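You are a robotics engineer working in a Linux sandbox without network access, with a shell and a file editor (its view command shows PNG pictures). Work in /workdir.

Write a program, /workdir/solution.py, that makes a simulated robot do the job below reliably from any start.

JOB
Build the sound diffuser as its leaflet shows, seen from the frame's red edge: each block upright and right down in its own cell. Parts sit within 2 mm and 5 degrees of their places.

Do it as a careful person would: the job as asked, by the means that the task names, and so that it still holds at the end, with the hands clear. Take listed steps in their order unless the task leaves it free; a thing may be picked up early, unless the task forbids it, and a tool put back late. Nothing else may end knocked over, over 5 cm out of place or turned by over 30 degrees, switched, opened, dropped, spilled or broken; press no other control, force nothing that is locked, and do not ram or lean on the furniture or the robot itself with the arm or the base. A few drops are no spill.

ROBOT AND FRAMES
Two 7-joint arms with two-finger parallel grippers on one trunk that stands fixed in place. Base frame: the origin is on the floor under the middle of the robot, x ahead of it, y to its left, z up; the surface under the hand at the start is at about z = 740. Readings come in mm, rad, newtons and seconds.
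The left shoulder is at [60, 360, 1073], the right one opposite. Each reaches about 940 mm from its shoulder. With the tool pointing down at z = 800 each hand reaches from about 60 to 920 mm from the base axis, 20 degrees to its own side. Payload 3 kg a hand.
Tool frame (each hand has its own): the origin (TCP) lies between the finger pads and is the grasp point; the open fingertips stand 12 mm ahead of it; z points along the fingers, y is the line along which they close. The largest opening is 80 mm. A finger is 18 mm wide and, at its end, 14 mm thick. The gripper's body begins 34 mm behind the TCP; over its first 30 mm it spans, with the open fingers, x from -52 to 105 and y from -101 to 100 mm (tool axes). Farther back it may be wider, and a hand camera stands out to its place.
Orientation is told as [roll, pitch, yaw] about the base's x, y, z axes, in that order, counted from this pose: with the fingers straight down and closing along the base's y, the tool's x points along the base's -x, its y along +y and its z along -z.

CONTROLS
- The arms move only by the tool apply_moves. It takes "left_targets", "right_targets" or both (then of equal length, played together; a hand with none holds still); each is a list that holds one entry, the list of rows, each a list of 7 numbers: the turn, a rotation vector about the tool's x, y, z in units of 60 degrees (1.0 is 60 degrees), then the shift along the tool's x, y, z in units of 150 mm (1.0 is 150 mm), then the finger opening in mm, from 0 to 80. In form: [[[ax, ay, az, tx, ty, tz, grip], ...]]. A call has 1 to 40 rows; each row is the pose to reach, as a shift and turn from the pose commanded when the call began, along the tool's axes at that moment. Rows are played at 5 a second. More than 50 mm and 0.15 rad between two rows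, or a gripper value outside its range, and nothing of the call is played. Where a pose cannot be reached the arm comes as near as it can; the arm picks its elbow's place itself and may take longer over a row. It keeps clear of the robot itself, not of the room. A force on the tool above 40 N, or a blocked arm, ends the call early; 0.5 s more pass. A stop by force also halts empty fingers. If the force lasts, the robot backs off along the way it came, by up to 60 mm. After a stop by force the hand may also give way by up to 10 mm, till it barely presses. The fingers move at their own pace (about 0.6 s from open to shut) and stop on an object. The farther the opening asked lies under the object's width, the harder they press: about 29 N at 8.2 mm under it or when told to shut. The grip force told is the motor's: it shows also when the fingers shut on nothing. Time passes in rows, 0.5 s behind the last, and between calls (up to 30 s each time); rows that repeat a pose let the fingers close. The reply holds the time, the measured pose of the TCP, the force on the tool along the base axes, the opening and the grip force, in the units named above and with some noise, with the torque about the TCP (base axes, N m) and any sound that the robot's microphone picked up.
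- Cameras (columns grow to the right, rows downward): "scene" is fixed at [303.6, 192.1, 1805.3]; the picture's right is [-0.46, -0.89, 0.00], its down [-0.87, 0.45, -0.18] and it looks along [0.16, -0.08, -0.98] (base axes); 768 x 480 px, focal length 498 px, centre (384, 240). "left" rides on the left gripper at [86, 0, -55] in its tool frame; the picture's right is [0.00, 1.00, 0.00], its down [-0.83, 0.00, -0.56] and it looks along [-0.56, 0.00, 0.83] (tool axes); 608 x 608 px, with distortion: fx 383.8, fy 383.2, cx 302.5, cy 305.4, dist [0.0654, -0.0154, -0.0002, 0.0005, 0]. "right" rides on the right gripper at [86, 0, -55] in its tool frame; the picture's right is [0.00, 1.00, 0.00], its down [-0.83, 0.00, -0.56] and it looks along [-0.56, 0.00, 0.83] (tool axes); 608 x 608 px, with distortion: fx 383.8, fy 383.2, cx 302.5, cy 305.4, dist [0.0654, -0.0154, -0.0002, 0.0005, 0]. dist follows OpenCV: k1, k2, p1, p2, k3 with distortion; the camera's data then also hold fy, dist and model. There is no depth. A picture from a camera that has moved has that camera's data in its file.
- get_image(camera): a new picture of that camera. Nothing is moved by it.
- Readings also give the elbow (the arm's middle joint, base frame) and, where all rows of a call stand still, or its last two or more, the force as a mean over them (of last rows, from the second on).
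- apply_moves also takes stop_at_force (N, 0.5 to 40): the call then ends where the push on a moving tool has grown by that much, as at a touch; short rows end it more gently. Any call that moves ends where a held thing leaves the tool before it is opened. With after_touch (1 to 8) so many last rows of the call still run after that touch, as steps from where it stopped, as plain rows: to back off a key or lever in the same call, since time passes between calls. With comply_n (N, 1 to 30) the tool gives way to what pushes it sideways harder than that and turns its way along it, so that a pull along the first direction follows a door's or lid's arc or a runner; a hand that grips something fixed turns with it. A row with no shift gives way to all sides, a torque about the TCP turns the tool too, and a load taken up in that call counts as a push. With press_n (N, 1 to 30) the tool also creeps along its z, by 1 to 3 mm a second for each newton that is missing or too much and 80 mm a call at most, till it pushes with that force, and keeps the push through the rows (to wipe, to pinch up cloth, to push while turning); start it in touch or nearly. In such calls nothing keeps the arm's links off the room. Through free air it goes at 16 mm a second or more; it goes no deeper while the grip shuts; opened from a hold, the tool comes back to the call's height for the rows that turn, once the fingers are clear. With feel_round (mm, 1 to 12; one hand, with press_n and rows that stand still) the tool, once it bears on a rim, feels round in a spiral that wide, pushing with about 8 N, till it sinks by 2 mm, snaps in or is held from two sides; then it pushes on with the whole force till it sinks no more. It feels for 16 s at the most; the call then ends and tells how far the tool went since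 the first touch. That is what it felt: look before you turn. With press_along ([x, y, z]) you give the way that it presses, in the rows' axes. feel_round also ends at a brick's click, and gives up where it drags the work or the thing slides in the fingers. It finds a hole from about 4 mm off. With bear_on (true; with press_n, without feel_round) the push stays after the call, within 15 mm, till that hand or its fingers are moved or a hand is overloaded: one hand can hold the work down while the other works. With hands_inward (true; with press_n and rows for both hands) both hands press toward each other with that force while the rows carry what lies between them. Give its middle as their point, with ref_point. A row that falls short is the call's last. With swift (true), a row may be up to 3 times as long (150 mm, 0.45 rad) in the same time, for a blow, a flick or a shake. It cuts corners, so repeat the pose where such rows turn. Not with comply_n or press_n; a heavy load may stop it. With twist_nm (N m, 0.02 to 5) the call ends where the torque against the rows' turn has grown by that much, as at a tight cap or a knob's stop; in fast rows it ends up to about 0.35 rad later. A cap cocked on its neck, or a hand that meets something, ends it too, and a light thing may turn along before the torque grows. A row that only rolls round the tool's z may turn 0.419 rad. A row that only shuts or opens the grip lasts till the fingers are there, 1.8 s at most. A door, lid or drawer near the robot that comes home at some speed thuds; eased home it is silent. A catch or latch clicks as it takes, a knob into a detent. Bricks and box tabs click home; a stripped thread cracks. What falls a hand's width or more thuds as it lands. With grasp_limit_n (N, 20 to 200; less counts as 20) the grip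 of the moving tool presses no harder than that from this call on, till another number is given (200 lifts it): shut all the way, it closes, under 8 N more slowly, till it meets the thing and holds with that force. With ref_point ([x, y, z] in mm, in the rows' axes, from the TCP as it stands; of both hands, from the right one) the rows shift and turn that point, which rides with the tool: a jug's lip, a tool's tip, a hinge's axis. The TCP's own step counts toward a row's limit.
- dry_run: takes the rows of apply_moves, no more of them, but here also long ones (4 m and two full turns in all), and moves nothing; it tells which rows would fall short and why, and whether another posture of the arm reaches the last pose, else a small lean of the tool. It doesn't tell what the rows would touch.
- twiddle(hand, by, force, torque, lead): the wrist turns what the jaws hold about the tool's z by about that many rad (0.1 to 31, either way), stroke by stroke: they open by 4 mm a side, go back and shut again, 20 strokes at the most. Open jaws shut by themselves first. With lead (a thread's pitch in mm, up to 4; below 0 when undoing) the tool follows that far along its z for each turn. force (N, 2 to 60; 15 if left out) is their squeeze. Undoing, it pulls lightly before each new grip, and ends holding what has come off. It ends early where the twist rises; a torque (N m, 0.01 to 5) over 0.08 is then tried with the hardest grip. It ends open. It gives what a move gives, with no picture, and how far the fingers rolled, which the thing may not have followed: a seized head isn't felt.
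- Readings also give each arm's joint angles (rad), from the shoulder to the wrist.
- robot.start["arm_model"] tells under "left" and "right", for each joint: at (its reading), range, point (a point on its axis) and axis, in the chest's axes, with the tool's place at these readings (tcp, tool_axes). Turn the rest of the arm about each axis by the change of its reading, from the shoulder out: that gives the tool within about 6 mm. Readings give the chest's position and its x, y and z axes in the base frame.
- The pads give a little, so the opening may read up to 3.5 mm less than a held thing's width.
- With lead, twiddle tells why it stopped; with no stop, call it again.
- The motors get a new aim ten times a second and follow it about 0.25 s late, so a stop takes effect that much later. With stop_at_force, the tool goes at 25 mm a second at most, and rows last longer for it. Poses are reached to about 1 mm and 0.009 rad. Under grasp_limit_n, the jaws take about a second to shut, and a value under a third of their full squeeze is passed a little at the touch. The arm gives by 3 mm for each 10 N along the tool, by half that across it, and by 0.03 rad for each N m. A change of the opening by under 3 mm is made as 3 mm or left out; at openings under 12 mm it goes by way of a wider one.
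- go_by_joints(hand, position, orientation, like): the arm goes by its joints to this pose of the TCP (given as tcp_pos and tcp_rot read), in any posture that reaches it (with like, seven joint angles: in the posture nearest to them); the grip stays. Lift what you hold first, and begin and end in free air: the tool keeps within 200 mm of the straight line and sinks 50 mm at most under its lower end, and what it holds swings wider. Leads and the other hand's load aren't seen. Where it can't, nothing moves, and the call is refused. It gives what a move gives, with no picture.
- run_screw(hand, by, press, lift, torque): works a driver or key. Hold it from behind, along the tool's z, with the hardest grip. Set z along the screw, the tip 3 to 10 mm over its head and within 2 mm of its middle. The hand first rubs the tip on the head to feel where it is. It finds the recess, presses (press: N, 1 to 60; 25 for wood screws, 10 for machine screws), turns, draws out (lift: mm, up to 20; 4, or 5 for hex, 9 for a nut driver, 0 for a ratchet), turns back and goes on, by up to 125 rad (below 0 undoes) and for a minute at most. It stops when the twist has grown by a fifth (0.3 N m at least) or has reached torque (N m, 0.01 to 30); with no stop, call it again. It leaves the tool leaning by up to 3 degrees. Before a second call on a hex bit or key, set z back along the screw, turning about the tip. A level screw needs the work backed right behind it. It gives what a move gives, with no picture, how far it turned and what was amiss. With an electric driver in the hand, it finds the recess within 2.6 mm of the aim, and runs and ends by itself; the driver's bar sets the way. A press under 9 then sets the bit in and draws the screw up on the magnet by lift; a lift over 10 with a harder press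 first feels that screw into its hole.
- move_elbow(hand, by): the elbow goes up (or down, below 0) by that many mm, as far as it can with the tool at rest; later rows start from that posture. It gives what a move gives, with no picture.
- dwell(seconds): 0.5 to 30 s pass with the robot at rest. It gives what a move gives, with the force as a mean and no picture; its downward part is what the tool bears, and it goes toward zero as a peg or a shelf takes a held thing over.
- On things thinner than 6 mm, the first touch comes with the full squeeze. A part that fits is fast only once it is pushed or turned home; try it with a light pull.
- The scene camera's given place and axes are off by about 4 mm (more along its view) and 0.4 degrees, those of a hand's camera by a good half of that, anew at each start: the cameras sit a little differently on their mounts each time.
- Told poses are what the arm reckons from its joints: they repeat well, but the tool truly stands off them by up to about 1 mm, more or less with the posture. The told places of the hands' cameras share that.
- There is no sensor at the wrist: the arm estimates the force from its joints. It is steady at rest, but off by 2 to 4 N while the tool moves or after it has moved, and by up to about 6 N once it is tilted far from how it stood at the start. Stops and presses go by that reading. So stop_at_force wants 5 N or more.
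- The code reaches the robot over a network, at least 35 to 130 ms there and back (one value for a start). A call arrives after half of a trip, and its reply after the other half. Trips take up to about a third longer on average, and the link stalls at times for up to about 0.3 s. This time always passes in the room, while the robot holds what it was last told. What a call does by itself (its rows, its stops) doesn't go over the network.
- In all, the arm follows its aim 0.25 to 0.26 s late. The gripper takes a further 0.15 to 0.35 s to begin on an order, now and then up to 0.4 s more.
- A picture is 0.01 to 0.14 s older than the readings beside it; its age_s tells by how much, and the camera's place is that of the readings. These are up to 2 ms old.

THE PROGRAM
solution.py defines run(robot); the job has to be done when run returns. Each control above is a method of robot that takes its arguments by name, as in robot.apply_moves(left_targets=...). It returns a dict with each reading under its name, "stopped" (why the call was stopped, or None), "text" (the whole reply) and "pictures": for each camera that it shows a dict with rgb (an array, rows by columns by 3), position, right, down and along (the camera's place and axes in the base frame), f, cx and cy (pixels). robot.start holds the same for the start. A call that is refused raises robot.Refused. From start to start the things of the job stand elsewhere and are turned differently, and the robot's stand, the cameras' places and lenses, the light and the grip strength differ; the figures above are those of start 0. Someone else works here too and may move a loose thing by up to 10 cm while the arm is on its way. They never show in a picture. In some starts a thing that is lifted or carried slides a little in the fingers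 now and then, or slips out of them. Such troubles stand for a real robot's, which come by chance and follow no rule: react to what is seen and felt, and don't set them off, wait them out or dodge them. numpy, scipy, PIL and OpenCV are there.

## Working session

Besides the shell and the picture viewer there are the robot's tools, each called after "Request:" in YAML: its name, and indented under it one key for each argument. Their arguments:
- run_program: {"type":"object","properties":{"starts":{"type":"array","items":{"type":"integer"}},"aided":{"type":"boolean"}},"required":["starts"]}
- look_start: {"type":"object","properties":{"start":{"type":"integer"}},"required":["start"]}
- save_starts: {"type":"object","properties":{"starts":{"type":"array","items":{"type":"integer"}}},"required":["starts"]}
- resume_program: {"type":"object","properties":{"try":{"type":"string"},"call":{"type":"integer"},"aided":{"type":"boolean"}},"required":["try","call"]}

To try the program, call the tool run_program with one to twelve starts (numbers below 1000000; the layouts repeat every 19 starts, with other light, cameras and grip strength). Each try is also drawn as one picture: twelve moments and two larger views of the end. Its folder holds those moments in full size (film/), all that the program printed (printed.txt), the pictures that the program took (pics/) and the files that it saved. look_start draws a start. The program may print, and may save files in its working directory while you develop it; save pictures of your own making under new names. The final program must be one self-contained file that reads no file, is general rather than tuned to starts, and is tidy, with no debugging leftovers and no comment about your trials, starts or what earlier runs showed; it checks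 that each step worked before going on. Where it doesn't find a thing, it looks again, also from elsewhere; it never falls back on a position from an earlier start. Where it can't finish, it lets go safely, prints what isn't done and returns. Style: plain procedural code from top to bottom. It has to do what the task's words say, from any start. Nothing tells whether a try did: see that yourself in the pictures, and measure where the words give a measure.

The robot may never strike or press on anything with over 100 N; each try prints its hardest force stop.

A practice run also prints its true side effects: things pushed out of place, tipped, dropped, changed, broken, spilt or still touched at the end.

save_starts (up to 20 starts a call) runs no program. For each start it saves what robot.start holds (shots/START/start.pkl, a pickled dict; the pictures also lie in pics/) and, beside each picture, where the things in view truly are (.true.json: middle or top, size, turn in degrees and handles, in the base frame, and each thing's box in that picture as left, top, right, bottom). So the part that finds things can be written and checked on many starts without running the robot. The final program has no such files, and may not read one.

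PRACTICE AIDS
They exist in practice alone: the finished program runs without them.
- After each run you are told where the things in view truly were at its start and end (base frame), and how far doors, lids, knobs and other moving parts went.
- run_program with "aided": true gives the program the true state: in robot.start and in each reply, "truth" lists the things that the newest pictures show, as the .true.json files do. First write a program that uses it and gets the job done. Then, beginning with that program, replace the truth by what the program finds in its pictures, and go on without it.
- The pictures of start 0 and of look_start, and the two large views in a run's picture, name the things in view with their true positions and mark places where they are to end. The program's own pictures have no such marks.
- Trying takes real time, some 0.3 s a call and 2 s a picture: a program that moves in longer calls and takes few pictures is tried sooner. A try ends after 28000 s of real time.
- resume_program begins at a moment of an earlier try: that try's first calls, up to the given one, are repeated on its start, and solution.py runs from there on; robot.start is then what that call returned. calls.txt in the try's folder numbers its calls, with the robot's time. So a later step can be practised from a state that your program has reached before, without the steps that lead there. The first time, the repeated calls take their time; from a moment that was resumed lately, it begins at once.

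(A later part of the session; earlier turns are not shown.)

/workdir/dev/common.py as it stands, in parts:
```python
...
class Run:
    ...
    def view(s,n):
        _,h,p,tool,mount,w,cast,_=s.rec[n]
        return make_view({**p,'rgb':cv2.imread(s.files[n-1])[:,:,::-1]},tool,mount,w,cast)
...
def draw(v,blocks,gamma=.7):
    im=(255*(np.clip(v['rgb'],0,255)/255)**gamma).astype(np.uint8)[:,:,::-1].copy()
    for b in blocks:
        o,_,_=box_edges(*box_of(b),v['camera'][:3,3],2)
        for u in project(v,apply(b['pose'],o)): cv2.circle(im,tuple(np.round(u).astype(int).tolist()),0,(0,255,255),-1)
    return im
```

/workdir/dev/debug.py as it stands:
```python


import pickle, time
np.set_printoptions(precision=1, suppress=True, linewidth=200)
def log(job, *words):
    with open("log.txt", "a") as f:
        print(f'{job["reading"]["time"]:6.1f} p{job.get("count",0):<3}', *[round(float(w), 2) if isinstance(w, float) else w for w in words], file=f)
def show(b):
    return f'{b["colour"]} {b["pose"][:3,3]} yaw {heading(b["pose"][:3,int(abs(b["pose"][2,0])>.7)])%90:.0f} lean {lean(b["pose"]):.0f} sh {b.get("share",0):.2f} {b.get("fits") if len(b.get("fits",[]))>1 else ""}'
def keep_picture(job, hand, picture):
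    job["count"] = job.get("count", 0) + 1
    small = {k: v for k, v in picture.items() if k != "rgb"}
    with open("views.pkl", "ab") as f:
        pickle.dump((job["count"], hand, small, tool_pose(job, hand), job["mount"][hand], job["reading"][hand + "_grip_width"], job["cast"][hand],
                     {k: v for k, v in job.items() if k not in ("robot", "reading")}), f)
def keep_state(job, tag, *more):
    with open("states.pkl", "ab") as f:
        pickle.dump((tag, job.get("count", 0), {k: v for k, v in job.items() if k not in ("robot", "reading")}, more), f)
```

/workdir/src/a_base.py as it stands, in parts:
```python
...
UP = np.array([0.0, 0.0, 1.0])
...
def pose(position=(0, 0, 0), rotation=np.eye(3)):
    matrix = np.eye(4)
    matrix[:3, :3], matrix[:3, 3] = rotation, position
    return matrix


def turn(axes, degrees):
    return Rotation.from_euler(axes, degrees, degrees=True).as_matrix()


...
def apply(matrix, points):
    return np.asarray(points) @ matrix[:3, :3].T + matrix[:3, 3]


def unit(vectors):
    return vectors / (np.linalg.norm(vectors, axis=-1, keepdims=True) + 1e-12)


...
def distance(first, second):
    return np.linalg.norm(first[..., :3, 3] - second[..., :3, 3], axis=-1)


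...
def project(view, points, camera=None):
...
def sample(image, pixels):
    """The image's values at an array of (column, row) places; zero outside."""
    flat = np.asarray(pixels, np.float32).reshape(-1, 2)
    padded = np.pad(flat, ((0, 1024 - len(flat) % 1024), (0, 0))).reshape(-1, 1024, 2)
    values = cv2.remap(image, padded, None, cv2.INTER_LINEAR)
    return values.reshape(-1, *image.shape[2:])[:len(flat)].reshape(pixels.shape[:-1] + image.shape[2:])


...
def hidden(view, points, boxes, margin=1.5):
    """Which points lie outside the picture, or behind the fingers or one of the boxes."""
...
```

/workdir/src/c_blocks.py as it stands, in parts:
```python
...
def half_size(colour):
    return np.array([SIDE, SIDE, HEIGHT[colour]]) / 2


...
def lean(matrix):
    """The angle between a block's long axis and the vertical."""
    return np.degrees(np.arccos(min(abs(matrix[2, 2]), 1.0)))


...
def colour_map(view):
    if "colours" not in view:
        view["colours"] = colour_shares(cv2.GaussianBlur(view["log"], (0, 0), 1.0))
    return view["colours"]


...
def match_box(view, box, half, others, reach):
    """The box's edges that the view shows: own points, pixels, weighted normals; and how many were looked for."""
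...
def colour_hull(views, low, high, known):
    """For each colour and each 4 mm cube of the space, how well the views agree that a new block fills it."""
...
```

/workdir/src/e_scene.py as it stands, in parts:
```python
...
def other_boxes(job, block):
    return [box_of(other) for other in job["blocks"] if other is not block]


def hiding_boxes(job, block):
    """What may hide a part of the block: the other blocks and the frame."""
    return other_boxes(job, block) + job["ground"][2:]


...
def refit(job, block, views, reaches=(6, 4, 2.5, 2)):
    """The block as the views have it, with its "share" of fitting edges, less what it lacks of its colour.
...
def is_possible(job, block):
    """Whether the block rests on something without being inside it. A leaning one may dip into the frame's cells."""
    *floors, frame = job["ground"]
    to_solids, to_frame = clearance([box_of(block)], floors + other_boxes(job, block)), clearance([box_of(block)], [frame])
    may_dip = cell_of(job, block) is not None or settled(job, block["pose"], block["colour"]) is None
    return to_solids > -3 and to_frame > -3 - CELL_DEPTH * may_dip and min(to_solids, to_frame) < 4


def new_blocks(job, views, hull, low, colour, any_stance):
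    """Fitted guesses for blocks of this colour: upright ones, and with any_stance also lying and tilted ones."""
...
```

Request:
run_program:
  starts: [0,7,9,2,3,19]

```text
start 0: the program ran to its end; ended at 75 s after 43 calls; force stops 0; side effects: none; picture: runs/017_start0/film.png
truly, at the start (base frame, mm): white diffuser block middle [392.0, 38.0, 768.0], turned 67.0 degrees; white diffuser block middle [366.0, -120.0, 768.0], turned -175.0 degrees; white diffuser block middle [301.0, 287.0, 759.0], turned 81.0 degrees; white diffuser block middle [386.0, -228.0, 768.0], turned -90.0 degrees; orange diffuser block middle [386.0, 168.0, 782.0], turned -87.0 degrees; orange diffuser block middle [386.0, -302.0, 782.0], turned -93.0 degrees; orange diffuser block middle [461.0, 242.0, 782.0], turned -90.0 degrees; orange diffuser block middle [462.0, -205.0, 782.0], turned 127.0 degrees; orange diffuser block middle [461.0, 168.0, 782.0], turned -94.0 degrees; blue diffuser block middle [461.0, -302.0, 796.0], turned -90.0 degrees; blue diffuser block middle [536.0, 242.0, 796.0], turned -87.0 degrees; blue diffuser block middle [536.0, -228.0, 796.0], turned -94.0 degrees; blue diffuser block middle [536.0, 168.0, 796.0], turned -90.0 degrees; blue diffuser block middle [536.0, -302.0, 796.0], turned -87.0 degrees; brown diffuser block middle [611.0, 242.0, 810.0], turned -94.0 degrees; brown diffuser block middle [611.0, -228.0, 810.0], turned -90.0 degrees
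truly, at the end (base frame, mm): white diffuser block middle [392.0, 38.0, 768.0], turned 67.0 degrees; white diffuser block middle [366.0, -120.0, 768.0], turned -175.0 degrees; white diffuser block middle [301.0, 287.0, 759.0], turned 81.0 degrees; white diffuser block middle [386.0, -228.0, 768.0], turned -90.0 degrees; orange diffuser block middle [386.0, 168.0, 782.0], turned -87.0 degrees; orange diffuser block middle [386.0, -302.0, 782.0], turned -93.0 degrees; orange diffuser block middle [461.0, 242.0, 782.0], turned -90.0 degrees; orange diffuser block middle [462.0, -205.0, 782.0], turned 127.0 degrees; orange diffuser block middle [461.0, 168.0, 782.0], turned -94.0 degrees; blue diffuser block middle [461.0, -302.0, 796.0], turned -90.0 degrees; blue diffuser block middle [536.0, 242.0, 796.0], turned -87.0 degrees; blue diffuser block middle [536.0, -228.0, 796.0], turned -94.0 degrees; blue diffuser block middle [536.0, 168.0, 796.0], turned -90.0 degrees; blue diffuser block middle [536.0, -302.0, 796.0], turned -87.0 degrees; brown diffuser block middle [611.0, 242.0, 810.0], turned -94.0 degrees; brown diffuser block middle [611.0, -228.0, 810.0], turned -90.0 degrees
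The diffuser is built.

start 7: the program ran to its end; ended at 68 s after 43 calls; force stops 0; side effects: none; picture: runs/017_start7/film.png
truly, at the start (base frame, mm): white diffuser block middle [386.0, -15.0, 768.0], turned -90.0 degrees; white diffuser block middle [386.0, -245.0, 768.0], turned -87.0 degrees; white diffuser block middle [365.0, 154.0, 768.0], turned -116.0 degrees; white diffuser block middle [386.0, -328.0, 768.0], turned -90.0 degrees; orange diffuser block middle [386.0, 68.0, 782.0], turned -87.0 degrees; orange diffuser block middle [355.0, -412.0, 782.0], turned -127.0 degrees; orange diffuser block middle [461.0, 142.0, 782.0], turned -90.0 degrees; orange diffuser block middle [450.0, -305.0, 782.0], turned -45.0 degrees; orange diffuser block middle [461.0, 68.0, 782.0], turned -94.0 degrees; blue diffuser block middle [461.0, -402.0, 796.0], turned -90.0 degrees; blue diffuser block middle [536.0, 142.0, 796.0], turned -87.0 degrees; blue diffuser block middle [536.0, -328.0, 796.0], turned -94.0 degrees; blue diffuser block middle [533.0, 51.0, 796.0], turned 83.0 degrees; blue diffuser block middle [536.0, -402.0, 796.0], turned -87.0 degrees; brown diffuser block middle [611.0, 142.0, 810.0], turned -94.0 degrees; brown diffuser block middle [611.0, -328.0, 810.0], turned -90.0 degrees
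truly, at the end (base frame, mm): white diffuser block middle [386.0, -15.0, 768.0], turned -90.0 degrees; white diffuser block middle [386.0, -245.0, 768.0], turned -87.0 degrees; white diffuser block middle [365.0, 154.0, 768.0], turned -116.0 degrees; white diffuser block middle [386.0, -328.0, 768.0], turned -90.0 degrees; orange diffuser block middle [386.0, 68.0, 782.0], turned -87.0 degrees; orange diffuser block middle [355.0, -412.0, 782.0], turned -127.0 degrees; orange diffuser block middle [461.0, 142.0, 782.0], turned -90.0 degrees; orange diffuser block middle [450.0, -305.0, 782.0], turned -45.0 degrees; orange diffuser block middle [461.0, 68.0, 782.0], turned -94.0 degrees; blue diffuser block middle [461.0, -402.0, 796.0], turned -90.0 degrees; blue diffuser block middle [536.0, 142.0, 796.0], turned -87.0 degrees; blue diffuser block middle [536.0, -328.0, 796.0], turned -94.0 degrees; blue diffuser block middle [533.0, 51.0, 796.0], turned 83.0 degrees; blue diffuser block middle [536.0, -402.0, 796.0], turned -87.0 degrees; brown diffuser block middle [611.0, 142.0, 810.0], turned -94.0 degrees; brown diffuser block middle [611.0, -328.0, 810.0], turned -90.0 degrees
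The diffuser is built.

start 9: the program ran to its end; ended at 75 s after 43 calls; force stops 0; side effects: none; picture: runs/017_start9/film.png
truly, at the start (base frame, mm): white diffuser block middle [489.0, -72.0, 768.0], turned -80.0 degrees; white diffuser block middle [461.0, -262.0, 768.0], turned -58.0 degrees; white diffuser block middle [422.0, 161.0, 763.0], turned 180.0 degrees; white diffuser block middle [486.0, -328.0, 768.0], turned -90.0 degrees; orange diffuser block middle [486.0, 68.0, 782.0], turned -87.0 degrees; orange diffuser block middle [440.0, -415.0, 782.0], turned -26.0 degrees; orange diffuser block middle [561.0, 142.0, 782.0], turned -90.0 degrees; orange diffuser block middle [561.0, -328.0, 782.0], turned -87.0 degrees; orange diffuser block middle [561.0, 68.0, 782.0], turned -94.0 degrees; blue diffuser block middle [561.0, -402.0, 796.0], turned -90.0 degrees; blue diffuser block middle [636.0, 142.0, 796.0], turned -87.0 degrees; blue diffuser block middle [636.0, -328.0, 796.0], turned -94.0 degrees; blue diffuser block middle [636.0, 68.0, 796.0], turned -90.0 degrees; blue diffuser block middle [636.0, -402.0, 796.0], turned -87.0 degrees; brown diffuser block middle [711.0, 142.0, 810.0], turned -94.0 degrees; brown diffuser block middle [711.0, -328.0, 810.0], turned -90.0 degrees
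truly, at the end (base frame, mm): white diffuser block middle [489.0, -72.0, 768.0], turned -80.0 degrees; white diffuser block middle [461.0, -262.0, 768.0], turned -58.0 degrees; white diffuser block middle [422.0, 161.0, 763.0], turned 180.0 degrees; white diffuser block middle [486.0, -328.0, 768.0], turned -90.0 degrees; orange diffuser block middle [486.0, 68.0, 782.0], turned -87.0 degrees; orange diffuser block middle [440.0, -415.0, 782.0], turned -26.0 degrees; orange diffuser block middle [561.0, 142.0, 782.0], turned -90.0 degrees; orange diffuser block middle [561.0, -328.0, 782.0], turned -87.0 degrees; orange diffuser block middle [561.0, 68.0, 782.0], turned -94.0 degrees; blue diffuser block middle [561.0, -402.0, 796.0], turned -90.0 degrees; blue diffuser block middle [636.0, 142.0, 796.0], turned -87.0 degrees; blue diffuser block middle [636.0, -328.0, 796.0], turned -94.0 degrees; blue diffuser block middle [636.0, 68.0, 796.0], turned -90.0 degrees; blue diffuser block middle [636.0, -402.0, 796.0], turned -87.0 degrees; brown diffuser block middle [711.0, 142.0, 810.0], turned -94.0 degrees; brown diffuser block middle [711.0, -328.0, 810.0], turned -90.0 degrees
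The diffuser is built.

start 2: the program ran to its end; ended at 65 s after 43 calls; force stops 0; side effects: none; picture: runs/017_start2/film.png
truly, at the start (base frame, mm): white diffuser block middle [325.0, 80.0, 768.0], turned 176.0 degrees; white diffuser block middle [346.0, -108.0, 768.0], turned -151.0 degrees; white diffuser block middle [290.0, 248.0, 768.0], turned 164.0 degrees; white diffuser block middle [347.0, -205.0, 768.0], turned 99.0 degrees; orange diffuser block middle [336.0, 168.0, 782.0], turned -87.0 degrees; orange diffuser block middle [336.0, -302.0, 782.0], turned -93.0 degrees; orange diffuser block middle [411.0, 242.0, 782.0], turned -90.0 degrees; orange diffuser block middle [411.0, -228.0, 782.0], turned -87.0 degrees; orange diffuser block middle [411.0, 168.0, 782.0], turned -94.0 degrees; blue diffuser block middle [411.0, -302.0, 796.0], turned -90.0 degrees; blue diffuser block middle [486.0, 242.0, 796.0], turned -87.0 degrees; blue diffuser block middle [486.0, -228.0, 796.0], turned -94.0 degrees; blue diffuser block middle [486.0, 168.0, 796.0], turned -90.0 degrees; blue diffuser block middle [486.0, -302.0, 796.0], turned -87.0 degrees; brown diffuser block middle [561.0, 242.0, 810.0], turned -94.0 degrees; brown diffuser block middle [561.0, -228.0, 810.0], turned -90.0 degrees
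truly, at the end (base frame, mm): white diffuser block middle [325.0, 80.0, 768.0], turned 176.0 degrees; white diffuser block middle [346.0, -108.0, 768.0], turned -151.0 degrees; white diffuser block middle [290.0, 248.0, 768.0], turned 164.0 degrees; white diffuser block middle [347.0, -205.0, 768.0], turned 99.0 degrees; orange diffuser block middle [336.0, 168.0, 782.0], turned -87.0 degrees; orange diffuser block middle [336.0, -302.0, 782.0], turned -93.0 degrees; orange diffuser block middle [411.0, 242.0, 782.0], turned -90.0 degrees; orange diffuser block middle [411.0, -228.0, 782.0], turned -87.0 degrees; orange diffuser block middle [411.0, 168.0, 782.0], turned -94.0 degrees; blue diffuser block middle [411.0, -302.0, 796.0], turned -90.0 degrees; blue diffuser block middle [486.0, 242.0, 796.0], turned -87.0 degrees; blue diffuser block middle [486.0, -228.0, 796.0], turned -94.0 degrees; blue diffuser block middle [486.0, 168.0, 796.0], turned -90.0 degrees; blue diffuser block middle [486.0, -302.0, 796.0], turned -87.0 degrees; brown diffuser block middle [561.0, 242.0, 810.0], turned -94.0 degrees; brown diffuser block middle [561.0, -228.0, 810.0], turned -90.0 degrees
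The diffuser is built.

start 3: the program ran to its end; ended at 69 s after 43 calls; force stops 0; side effects: none; picture: runs/017_start3/film.png
truly, at the start (base frame, mm): white diffuser block middle [436.0, 35.0, 768.0], turned -90.0 degrees; white diffuser block middle [436.0, -195.0, 768.0], turned -87.0 degrees; white diffuser block middle [417.0, 202.0, 768.0], turned -30.0 degrees; white diffuser block middle [436.0, -278.0, 768.0], turned -90.0 degrees; orange diffuser block middle [436.0, 118.0, 782.0], turned -87.0 degrees; orange diffuser block middle [436.0, -352.0, 782.0], turned -93.0 degrees; orange diffuser block middle [511.0, 192.0, 782.0], turned -90.0 degrees; orange diffuser block middle [500.0, -269.0, 782.0], turned -66.0 degrees; orange diffuser block middle [511.0, 118.0, 782.0], turned -94.0 degrees; blue diffuser block middle [511.0, -352.0, 796.0], turned -90.0 degrees; blue diffuser block middle [586.0, 192.0, 796.0], turned -87.0 degrees; blue diffuser block middle [586.0, -278.0, 796.0], turned -94.0 degrees; blue diffuser block middle [584.0, 98.0, 796.0], turned 79.0 degrees; blue diffuser block middle [586.0, -352.0, 796.0], turned -87.0 degrees; brown diffuser block middle [661.0, 192.0, 810.0], turned -94.0 degrees; brown diffuser block middle [661.0, -278.0, 810.0], turned -90.0 degrees
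truly, at the end (base frame, mm): white diffuser block middle [436.0, 35.0, 768.0], turned -90.0 degrees; white diffuser block middle [436.0, -195.0, 768.0], turned -87.0 degrees; white diffuser block middle [417.0, 202.0, 768.0], turned -30.0 degrees; white diffuser block middle [436.0, -278.0, 768.0], turned -90.0 degrees; orange diffuser block middle [436.0, 118.0, 782.0], turned -87.0 degrees; orange diffuser block middle [436.0, -352.0, 782.0], turned -93.0 degrees; orange diffuser block middle [511.0, 192.0, 782.0], turned -90.0 degrees; orange diffuser block middle [500.0, -269.0, 782.0], turned -66.0 degrees; orange diffuser block middle [511.0, 118.0, 782.0], turned -94.0 degrees; blue diffuser block middle [511.0, -352.0, 796.0], turned -90.0 degrees; blue diffuser block middle [586.0, 192.0, 796.0], turned -87.0 degrees; blue diffuser block middle [586.0, -278.0, 796.0], turned -94.0 degrees; blue diffuser block middle [584.0, 98.0, 796.0], turned 79.0 degrees; blue diffuser block middle [586.0, -352.0, 796.0], turned -87.0 degrees; brown diffuser block middle [661.0, 192.0, 810.0], turned -94.0 degrees; brown diffuser block middle [661.0, -278.0, 810.0], turned -90.0 degrees
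The diffuser is built.

start 19: the program ran to its end; ended at 73 s after 43 calls; force stops 0; side effects: none; picture: runs/017_start19/film.png
truly, at the start (base frame, mm): white diffuser block middle [392.0, 38.0, 768.0], turned 67.0 degrees; white diffuser block middle [366.0, -120.0, 768.0], turned -175.0 degrees; white diffuser block middle [301.0, 287.0, 759.0], turned 81.0 degrees; white diffuser block middle [386.0, -228.0, 768.0], turned -90.0 degrees; orange diffuser block middle [386.0, 168.0, 782.0], turned -87.0 degrees; orange diffuser block middle [386.0, -302.0, 782.0], turned -93.0 degrees; orange diffuser block middle [461.0, 242.0, 782.0], turned -90.0 degrees; orange diffuser block middle [462.0, -205.0, 782.0], turned 127.0 degrees; orange diffuser block middle [461.0, 168.0, 782.0], turned -94.0 degrees; blue diffuser block middle [461.0, -302.0, 796.0], turned -90.0 degrees; blue diffuser block middle [536.0, 242.0, 796.0], turned -87.0 degrees; blue diffuser block middle [536.0, -228.0, 796.0], turned -94.0 degrees; blue diffuser block middle [536.0, 168.0, 796.0], turned -90.0 degrees; blue diffuser block middle [536.0, -302.0, 796.0], turned -87.0 degrees; brown diffuser block middle [611.0, 242.0, 810.0], turned -94.0 degrees; brown diffuser block middle [611.0, -228.0, 810.0], turned -90.0 degrees
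truly, at the end (base frame, mm): white diffuser block middle [392.0, 38.0, 768.0], turned 67.0 degrees; white diffuser block middle [366.0, -120.0, 768.0], turned -175.0 degrees; white diffuser block middle [301.0, 287.0, 759.0], turned 81.0 degrees; white diffuser block middle [386.0, -228.0, 768.0], turned -90.0 degrees; orange diffuser block middle [386.0, 168.0, 782.0], turned -87.0 degrees; orange diffuser block middle [386.0, -302.0, 782.0], turned -93.0 degrees; orange diffuser block middle [461.0, 242.0, 782.0], turned -90.0 degrees; orange diffuser block middle [462.0, -205.0, 782.0], turned 127.0 degrees; orange diffuser block middle [461.0, 168.0, 782.0], turned -94.0 degrees; blue diffuser block middle [461.0, -302.0, 796.0], turned -90.0 degrees; blue diffuser block middle [536.0, 242.0, 796.0], turned -87.0 degrees; blue diffuser block middle [536.0, -228.0, 796.0], turned -94.0 degrees; blue diffuser block middle [536.0, 168.0, 796.0], turned -90.0 degrees; blue diffuser block middle [536.0, -302.0, 796.0], turned -87.0 degrees; brown diffuser block middle [611.0, 242.0, 810.0], turned -94.0 degrees; brown diffuser block middle [611.0, -228.0, 810.0], turned -90.0 degrees
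The diffuser is built.
```

```bash
cd /workdir/dev && cat > t21.py <<'E'
from common import *
tiles=[]
for d in sorted(glob.glob('/workdir/runs/017_start*')):
    R=Run(os.path.basename(d))
    for tag,n,job,more in R.states:
        if tag!='nadir': continue
        b=more[0]; b=min(job['blocks'],key=lambda o:distance(o['pose'],b['pose'])); v=R.view(n); others=hiding_boxes(job,b)
        s=refit(job,b,[v])
        # apparent dims with a 38 cube
        ax=np.abs(s['pose'][2,:3]).argmax(); half=half_size('white')
        own,pix,nor,_=match_box(v,s['pose'],half,others,4)
        res=((pix-project(v,apply(s['pose'],own)))*unit(nor)).sum(1)
        c=project(v,s['pose'][:3,3]); res*=np.sign(((pix-c)*nor).sum(1))
        scale=distance(v['camera'],s['pose'])-18
        out=[]
        for a in range(3):
            if a==ax: continue
            r=[np.median(res[(sg*own[:,a]>half[a]-2.5)&(np.abs(np.delete(own,[a,ax],1)[:,0])<16)]) for sg in (-1,1)]
            out.append(2*half[a]+sum(r)*scale/384)
        print(os.path.basename(d)[4:],b['pose'][:3,3].round(),'lean',round(lean(s['pose'])),(v['camera'][:3,3]-b['pose'][:3,3]).round(),s['fits'],np.round(out,1))
        im=draw(v,[]); u=np.clip(c.astype(int),70,538); tiles.append(im[u[1]-70:u[1]+70,u[0]-70:u[0]+70])
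cv2.imwrite('/workdir/tmp/a.png',np.vstack([np.hstack(tiles[i:i+8]) for i in range(0,24,8)]))
E
python3 t21.py
```

```text
start0 [ 385. -227.  768.] lean 0 [ -0.   0. 220.] [1.0, 0.71, 0.6] [38.2 38.3]
start0 [ 365. -120.  768.] lean 0 [ -0.   0. 221.] [1.0, 0.71, 0.71] [38.3 38.3]
start0 [391.  38. 768.] lean 0 [ -1.  -0. 224.] [1.0, 0.71, 0.71] [38.3 38.3]
start0 [299. 288. 758.] lean 90 [ -1.   0. 235.] [0.93, 0.28, 0.71] [37.8 35.6]
start19 [ 386. -228.  769.] lean 0 [ -1.   0. 220.] [1.0, 0.71, 0.71] [38.1 38.2]
start19 [ 366. -120.  769.] lean 0 [ -0.   0. 220.] [1.0, 0.71, 0.71] [38.3 38.2]
start19 [392.  38. 769.] lean 0 [ -1.  -1. 218.] [1.0, 0.71, 0.71] [38.4 38.3]
start19 [301. 287. 760.] lean 90 [ -0.  -0. 228.] [0.89, 0.46, 0.67] [37.6 35.6]
start2 [ 347. -205.  769.] lean 0 [ -0.   0. 222.] [0.82, 0.71, 0.71] [38.7 38.4]
start2 [ 346. -108.  769.] lean 0 [ -0.   0. 222.] [0.89, 0.71, 0.71] [38.6 38.4]
start2 [325.  81. 769.] lean 0 [ -0.  -0. 221.] [1.0, 0.71, 0.71] [38.2 38.2]
start2 [289. 249. 769.] lean 0 [ -0.  -0. 220.] [0.86, 0.67, 0.53] [37.5 37.4]
start3 [ 436. -279.  768.] lean 0 [ -0.  -0. 224.] [1.0, 0.71, 0.71] [38.1 37.9]
start3 [ 436. -195.  768.] lean 0 [ -1.  -0. 223.] [1.0, 0.71, 0.78] [38.2 38.1]
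start3 [436.  35. 768.] lean 0 [  0.  -0. 223.] [1.0, 0.71, 0.71] [38.2 38.3]
start3 [417. 202. 768.] lean 0 [ -0.  -0. 223.] [1.0, 0.71, 0.67] [37.9 37.8]
start7 [ 386. -328.  768.] lean 0 [ -0.   0. 220.] [1.0, 0.75, 0.75] [38.1 37.9]
start7 [ 387. -245.  768.] lean 0 [  0.  -1. 220.] [1.0, 0.71, 0.85] [38.3 38.1]
start7 [386. -15. 768.] lean 0 [ -0.  -0. 219.] [1.0, 0.6, 0.67] [37.7 37.8]
start7 [365. 155. 768.] lean 0 [ -0.  -1. 223.] [1.0, 0.71, 0.71] [38.  37.9]
start9 [ 486. -328.  768.] lean 0 [ -0.   0. 228.] [1.0, 0.71, 0.78] [38.3 38.2]
start9 [ 462. -262.  768.] lean 0 [ -0.  -0. 227.] [1.0, 0.64, 0.71] [38.3 38.3]
start9 [490. -72. 768.] lean 0 [ -0.   0. 227.] [1.0, 0.71, 0.71] [37.9 37.9]
start9 [422. 161. 762.] lean 23 [ -0.   1. 229.] [0.98, 0.82, 0.65] [38.3 38. ]
```

View /workdir/tmp/a.png

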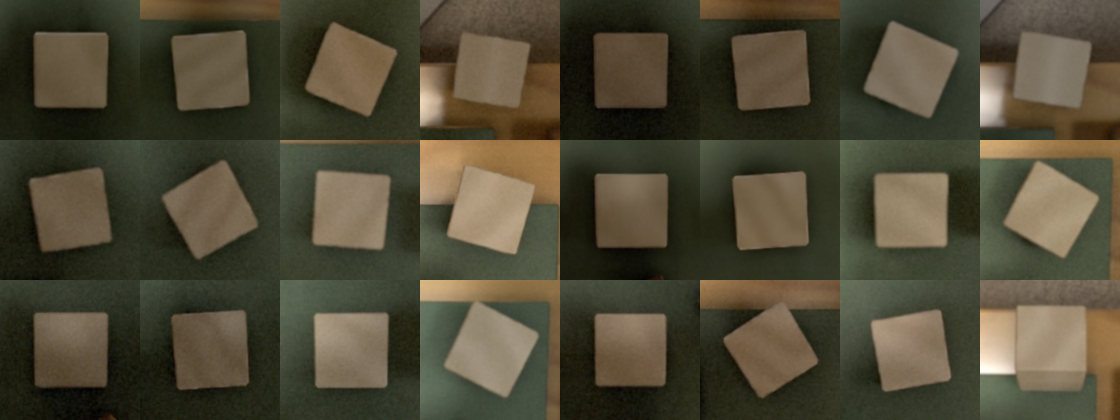

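```bash
cd /workdir/dev && cat > t16.py <<'E'
from common import *
R=Run('016_start0')
tag,n,job,more=R.states[2]
V=[R.view(k) for k in range(n-more[0]+1,n+1)]
c=np.array([608,-135,778.])
for v in V:
    p=project(v,c); 
    if not hidden(v,c[None],[])[0]:
        l=sample(v['log'],project(v,c+np.array([[0,0,19],[5,5,19],[-5,-5,19]])));print(p,(l-l[:,1:2]).mean(0),l.max(1),sample(colour_map(v),project(v,c+19*UP)[None]))
print(show(refit(job,{'colour':'white','pose':pose(c)},V)), is_possible(job,{'colour':'white','pose':pose(c,turn('x',90))}))
low, high = job["frame"][:3, 3] + [-330, -440, -30], job["frame"][:3, 3] + [170, 440, 150]
hull=colour_hull(V,low,high,other_boxes(job,None))
i=np.round((c-low)/4).astype(int);print(hull[i[0]-6:i[0]+7:2,i[1]-6:i[1]+7:2,i[2]+3,0])
for a in (True,):
    for b in new_blocks(job,V,hull,low,'white',a)[:14]: print(a,show(b),is_possible(job,b))
E
python3 t16.py
```

```text
[288.66 386.37] [ 0.12  0.   -0.23] [5.21 5.22 5.17] [[1. 0. 0. 0.]]
[414.78 419.25] [ 0.11  0.   -0.2 ] [5.5  5.47 5.5 ] [[1. 0. 0. 0.]]
[488.18 299.51] [ 0.11  0.   -0.2 ] [5.46 5.43 5.46] [[1. 0. 0. 0.]]
white [ 607.81 -134.67  778.56] yaw 89 lean 90 sh 0.83 [0.8, 0.83, 0.48] False
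[[-1.14 -0.35  0.2   0.13 -0.01 -0.07 -0.19]
 [-1.12  1.    1.    1.    1.    0.96 -0.69]
 [-0.81  0.99  1.    1.    1.    1.   -0.01]
 [-0.87  1.    1.    1.    1.    1.    0.71]
 [-1.27  0.99  1.    1.    1.    1.   -1.44]
 [ 0.34  0.94  1.    1.    1.    1.    0.24]
 [-1.5  -1.43 -1.06 -1.11 -1.04 -1.49 -1.45]]
True white [283.29 197.97 764.7 ] yaw 90 lean 73 sh 0.53 [0.52, 0.44, 0.53] False
True white [282.84 222.59 762.12] yaw 88 lean 18 sh 0.79 [0.79, 0.77, 0.67] False
True white [279.84 282.75 757.81] yaw 88 lean 84 sh 0.51 [0.49, 0.45, 0.51] False
True white [277.39 245.95 761.01] yaw 86 lean 11 sh 0.59 [0.59, 0.54, 0.55] True
True white [282.92 197.16 775.73] yaw 4 lean 89 sh 0.39 [0.38, 0.39, 0.31] False
True white [ 280.27 -325.14  762.03] yaw 90 lean 87 sh 0.44 [0.44, 0.33, 0.36] True
True white [714.63 -92.31 770.08] yaw 90 lean 87 sh 0.40 [0.4, 0.33, 0.34] False
True white [280.74 230.07 765.4 ] yaw 88 lean 83 sh 0.43 [0.43, 0.36, 0.37] True
True white [712.87 -10.91 899.51] yaw 88 lean 88 sh 0.46 [0.46, 0.37, 0.34] False
True white [723.35 -49.82 891.08] yaw 79 lean 85 sh 0.38 [0.38, 0.29, 0.31] False
True white [717.47 -27.93 900.45] yaw 4 lean 84 sh 0.42 [0.42, 0.38, 0.34] False
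True white [ 664.05 -344.09  898.69] yaw 90 lean 27 sh 0.58 [0.54, 0.58, 0.58] False
True white [ 712.59 -346.82  825.82] yaw 89 lean 7 sh 0.42 [0.36, 0.38, 0.42] False
True white [ 693.05 -347.34  845.31] yaw 90 lean 83 sh 0.48 [0.44, 0.48, 0.38] False
```

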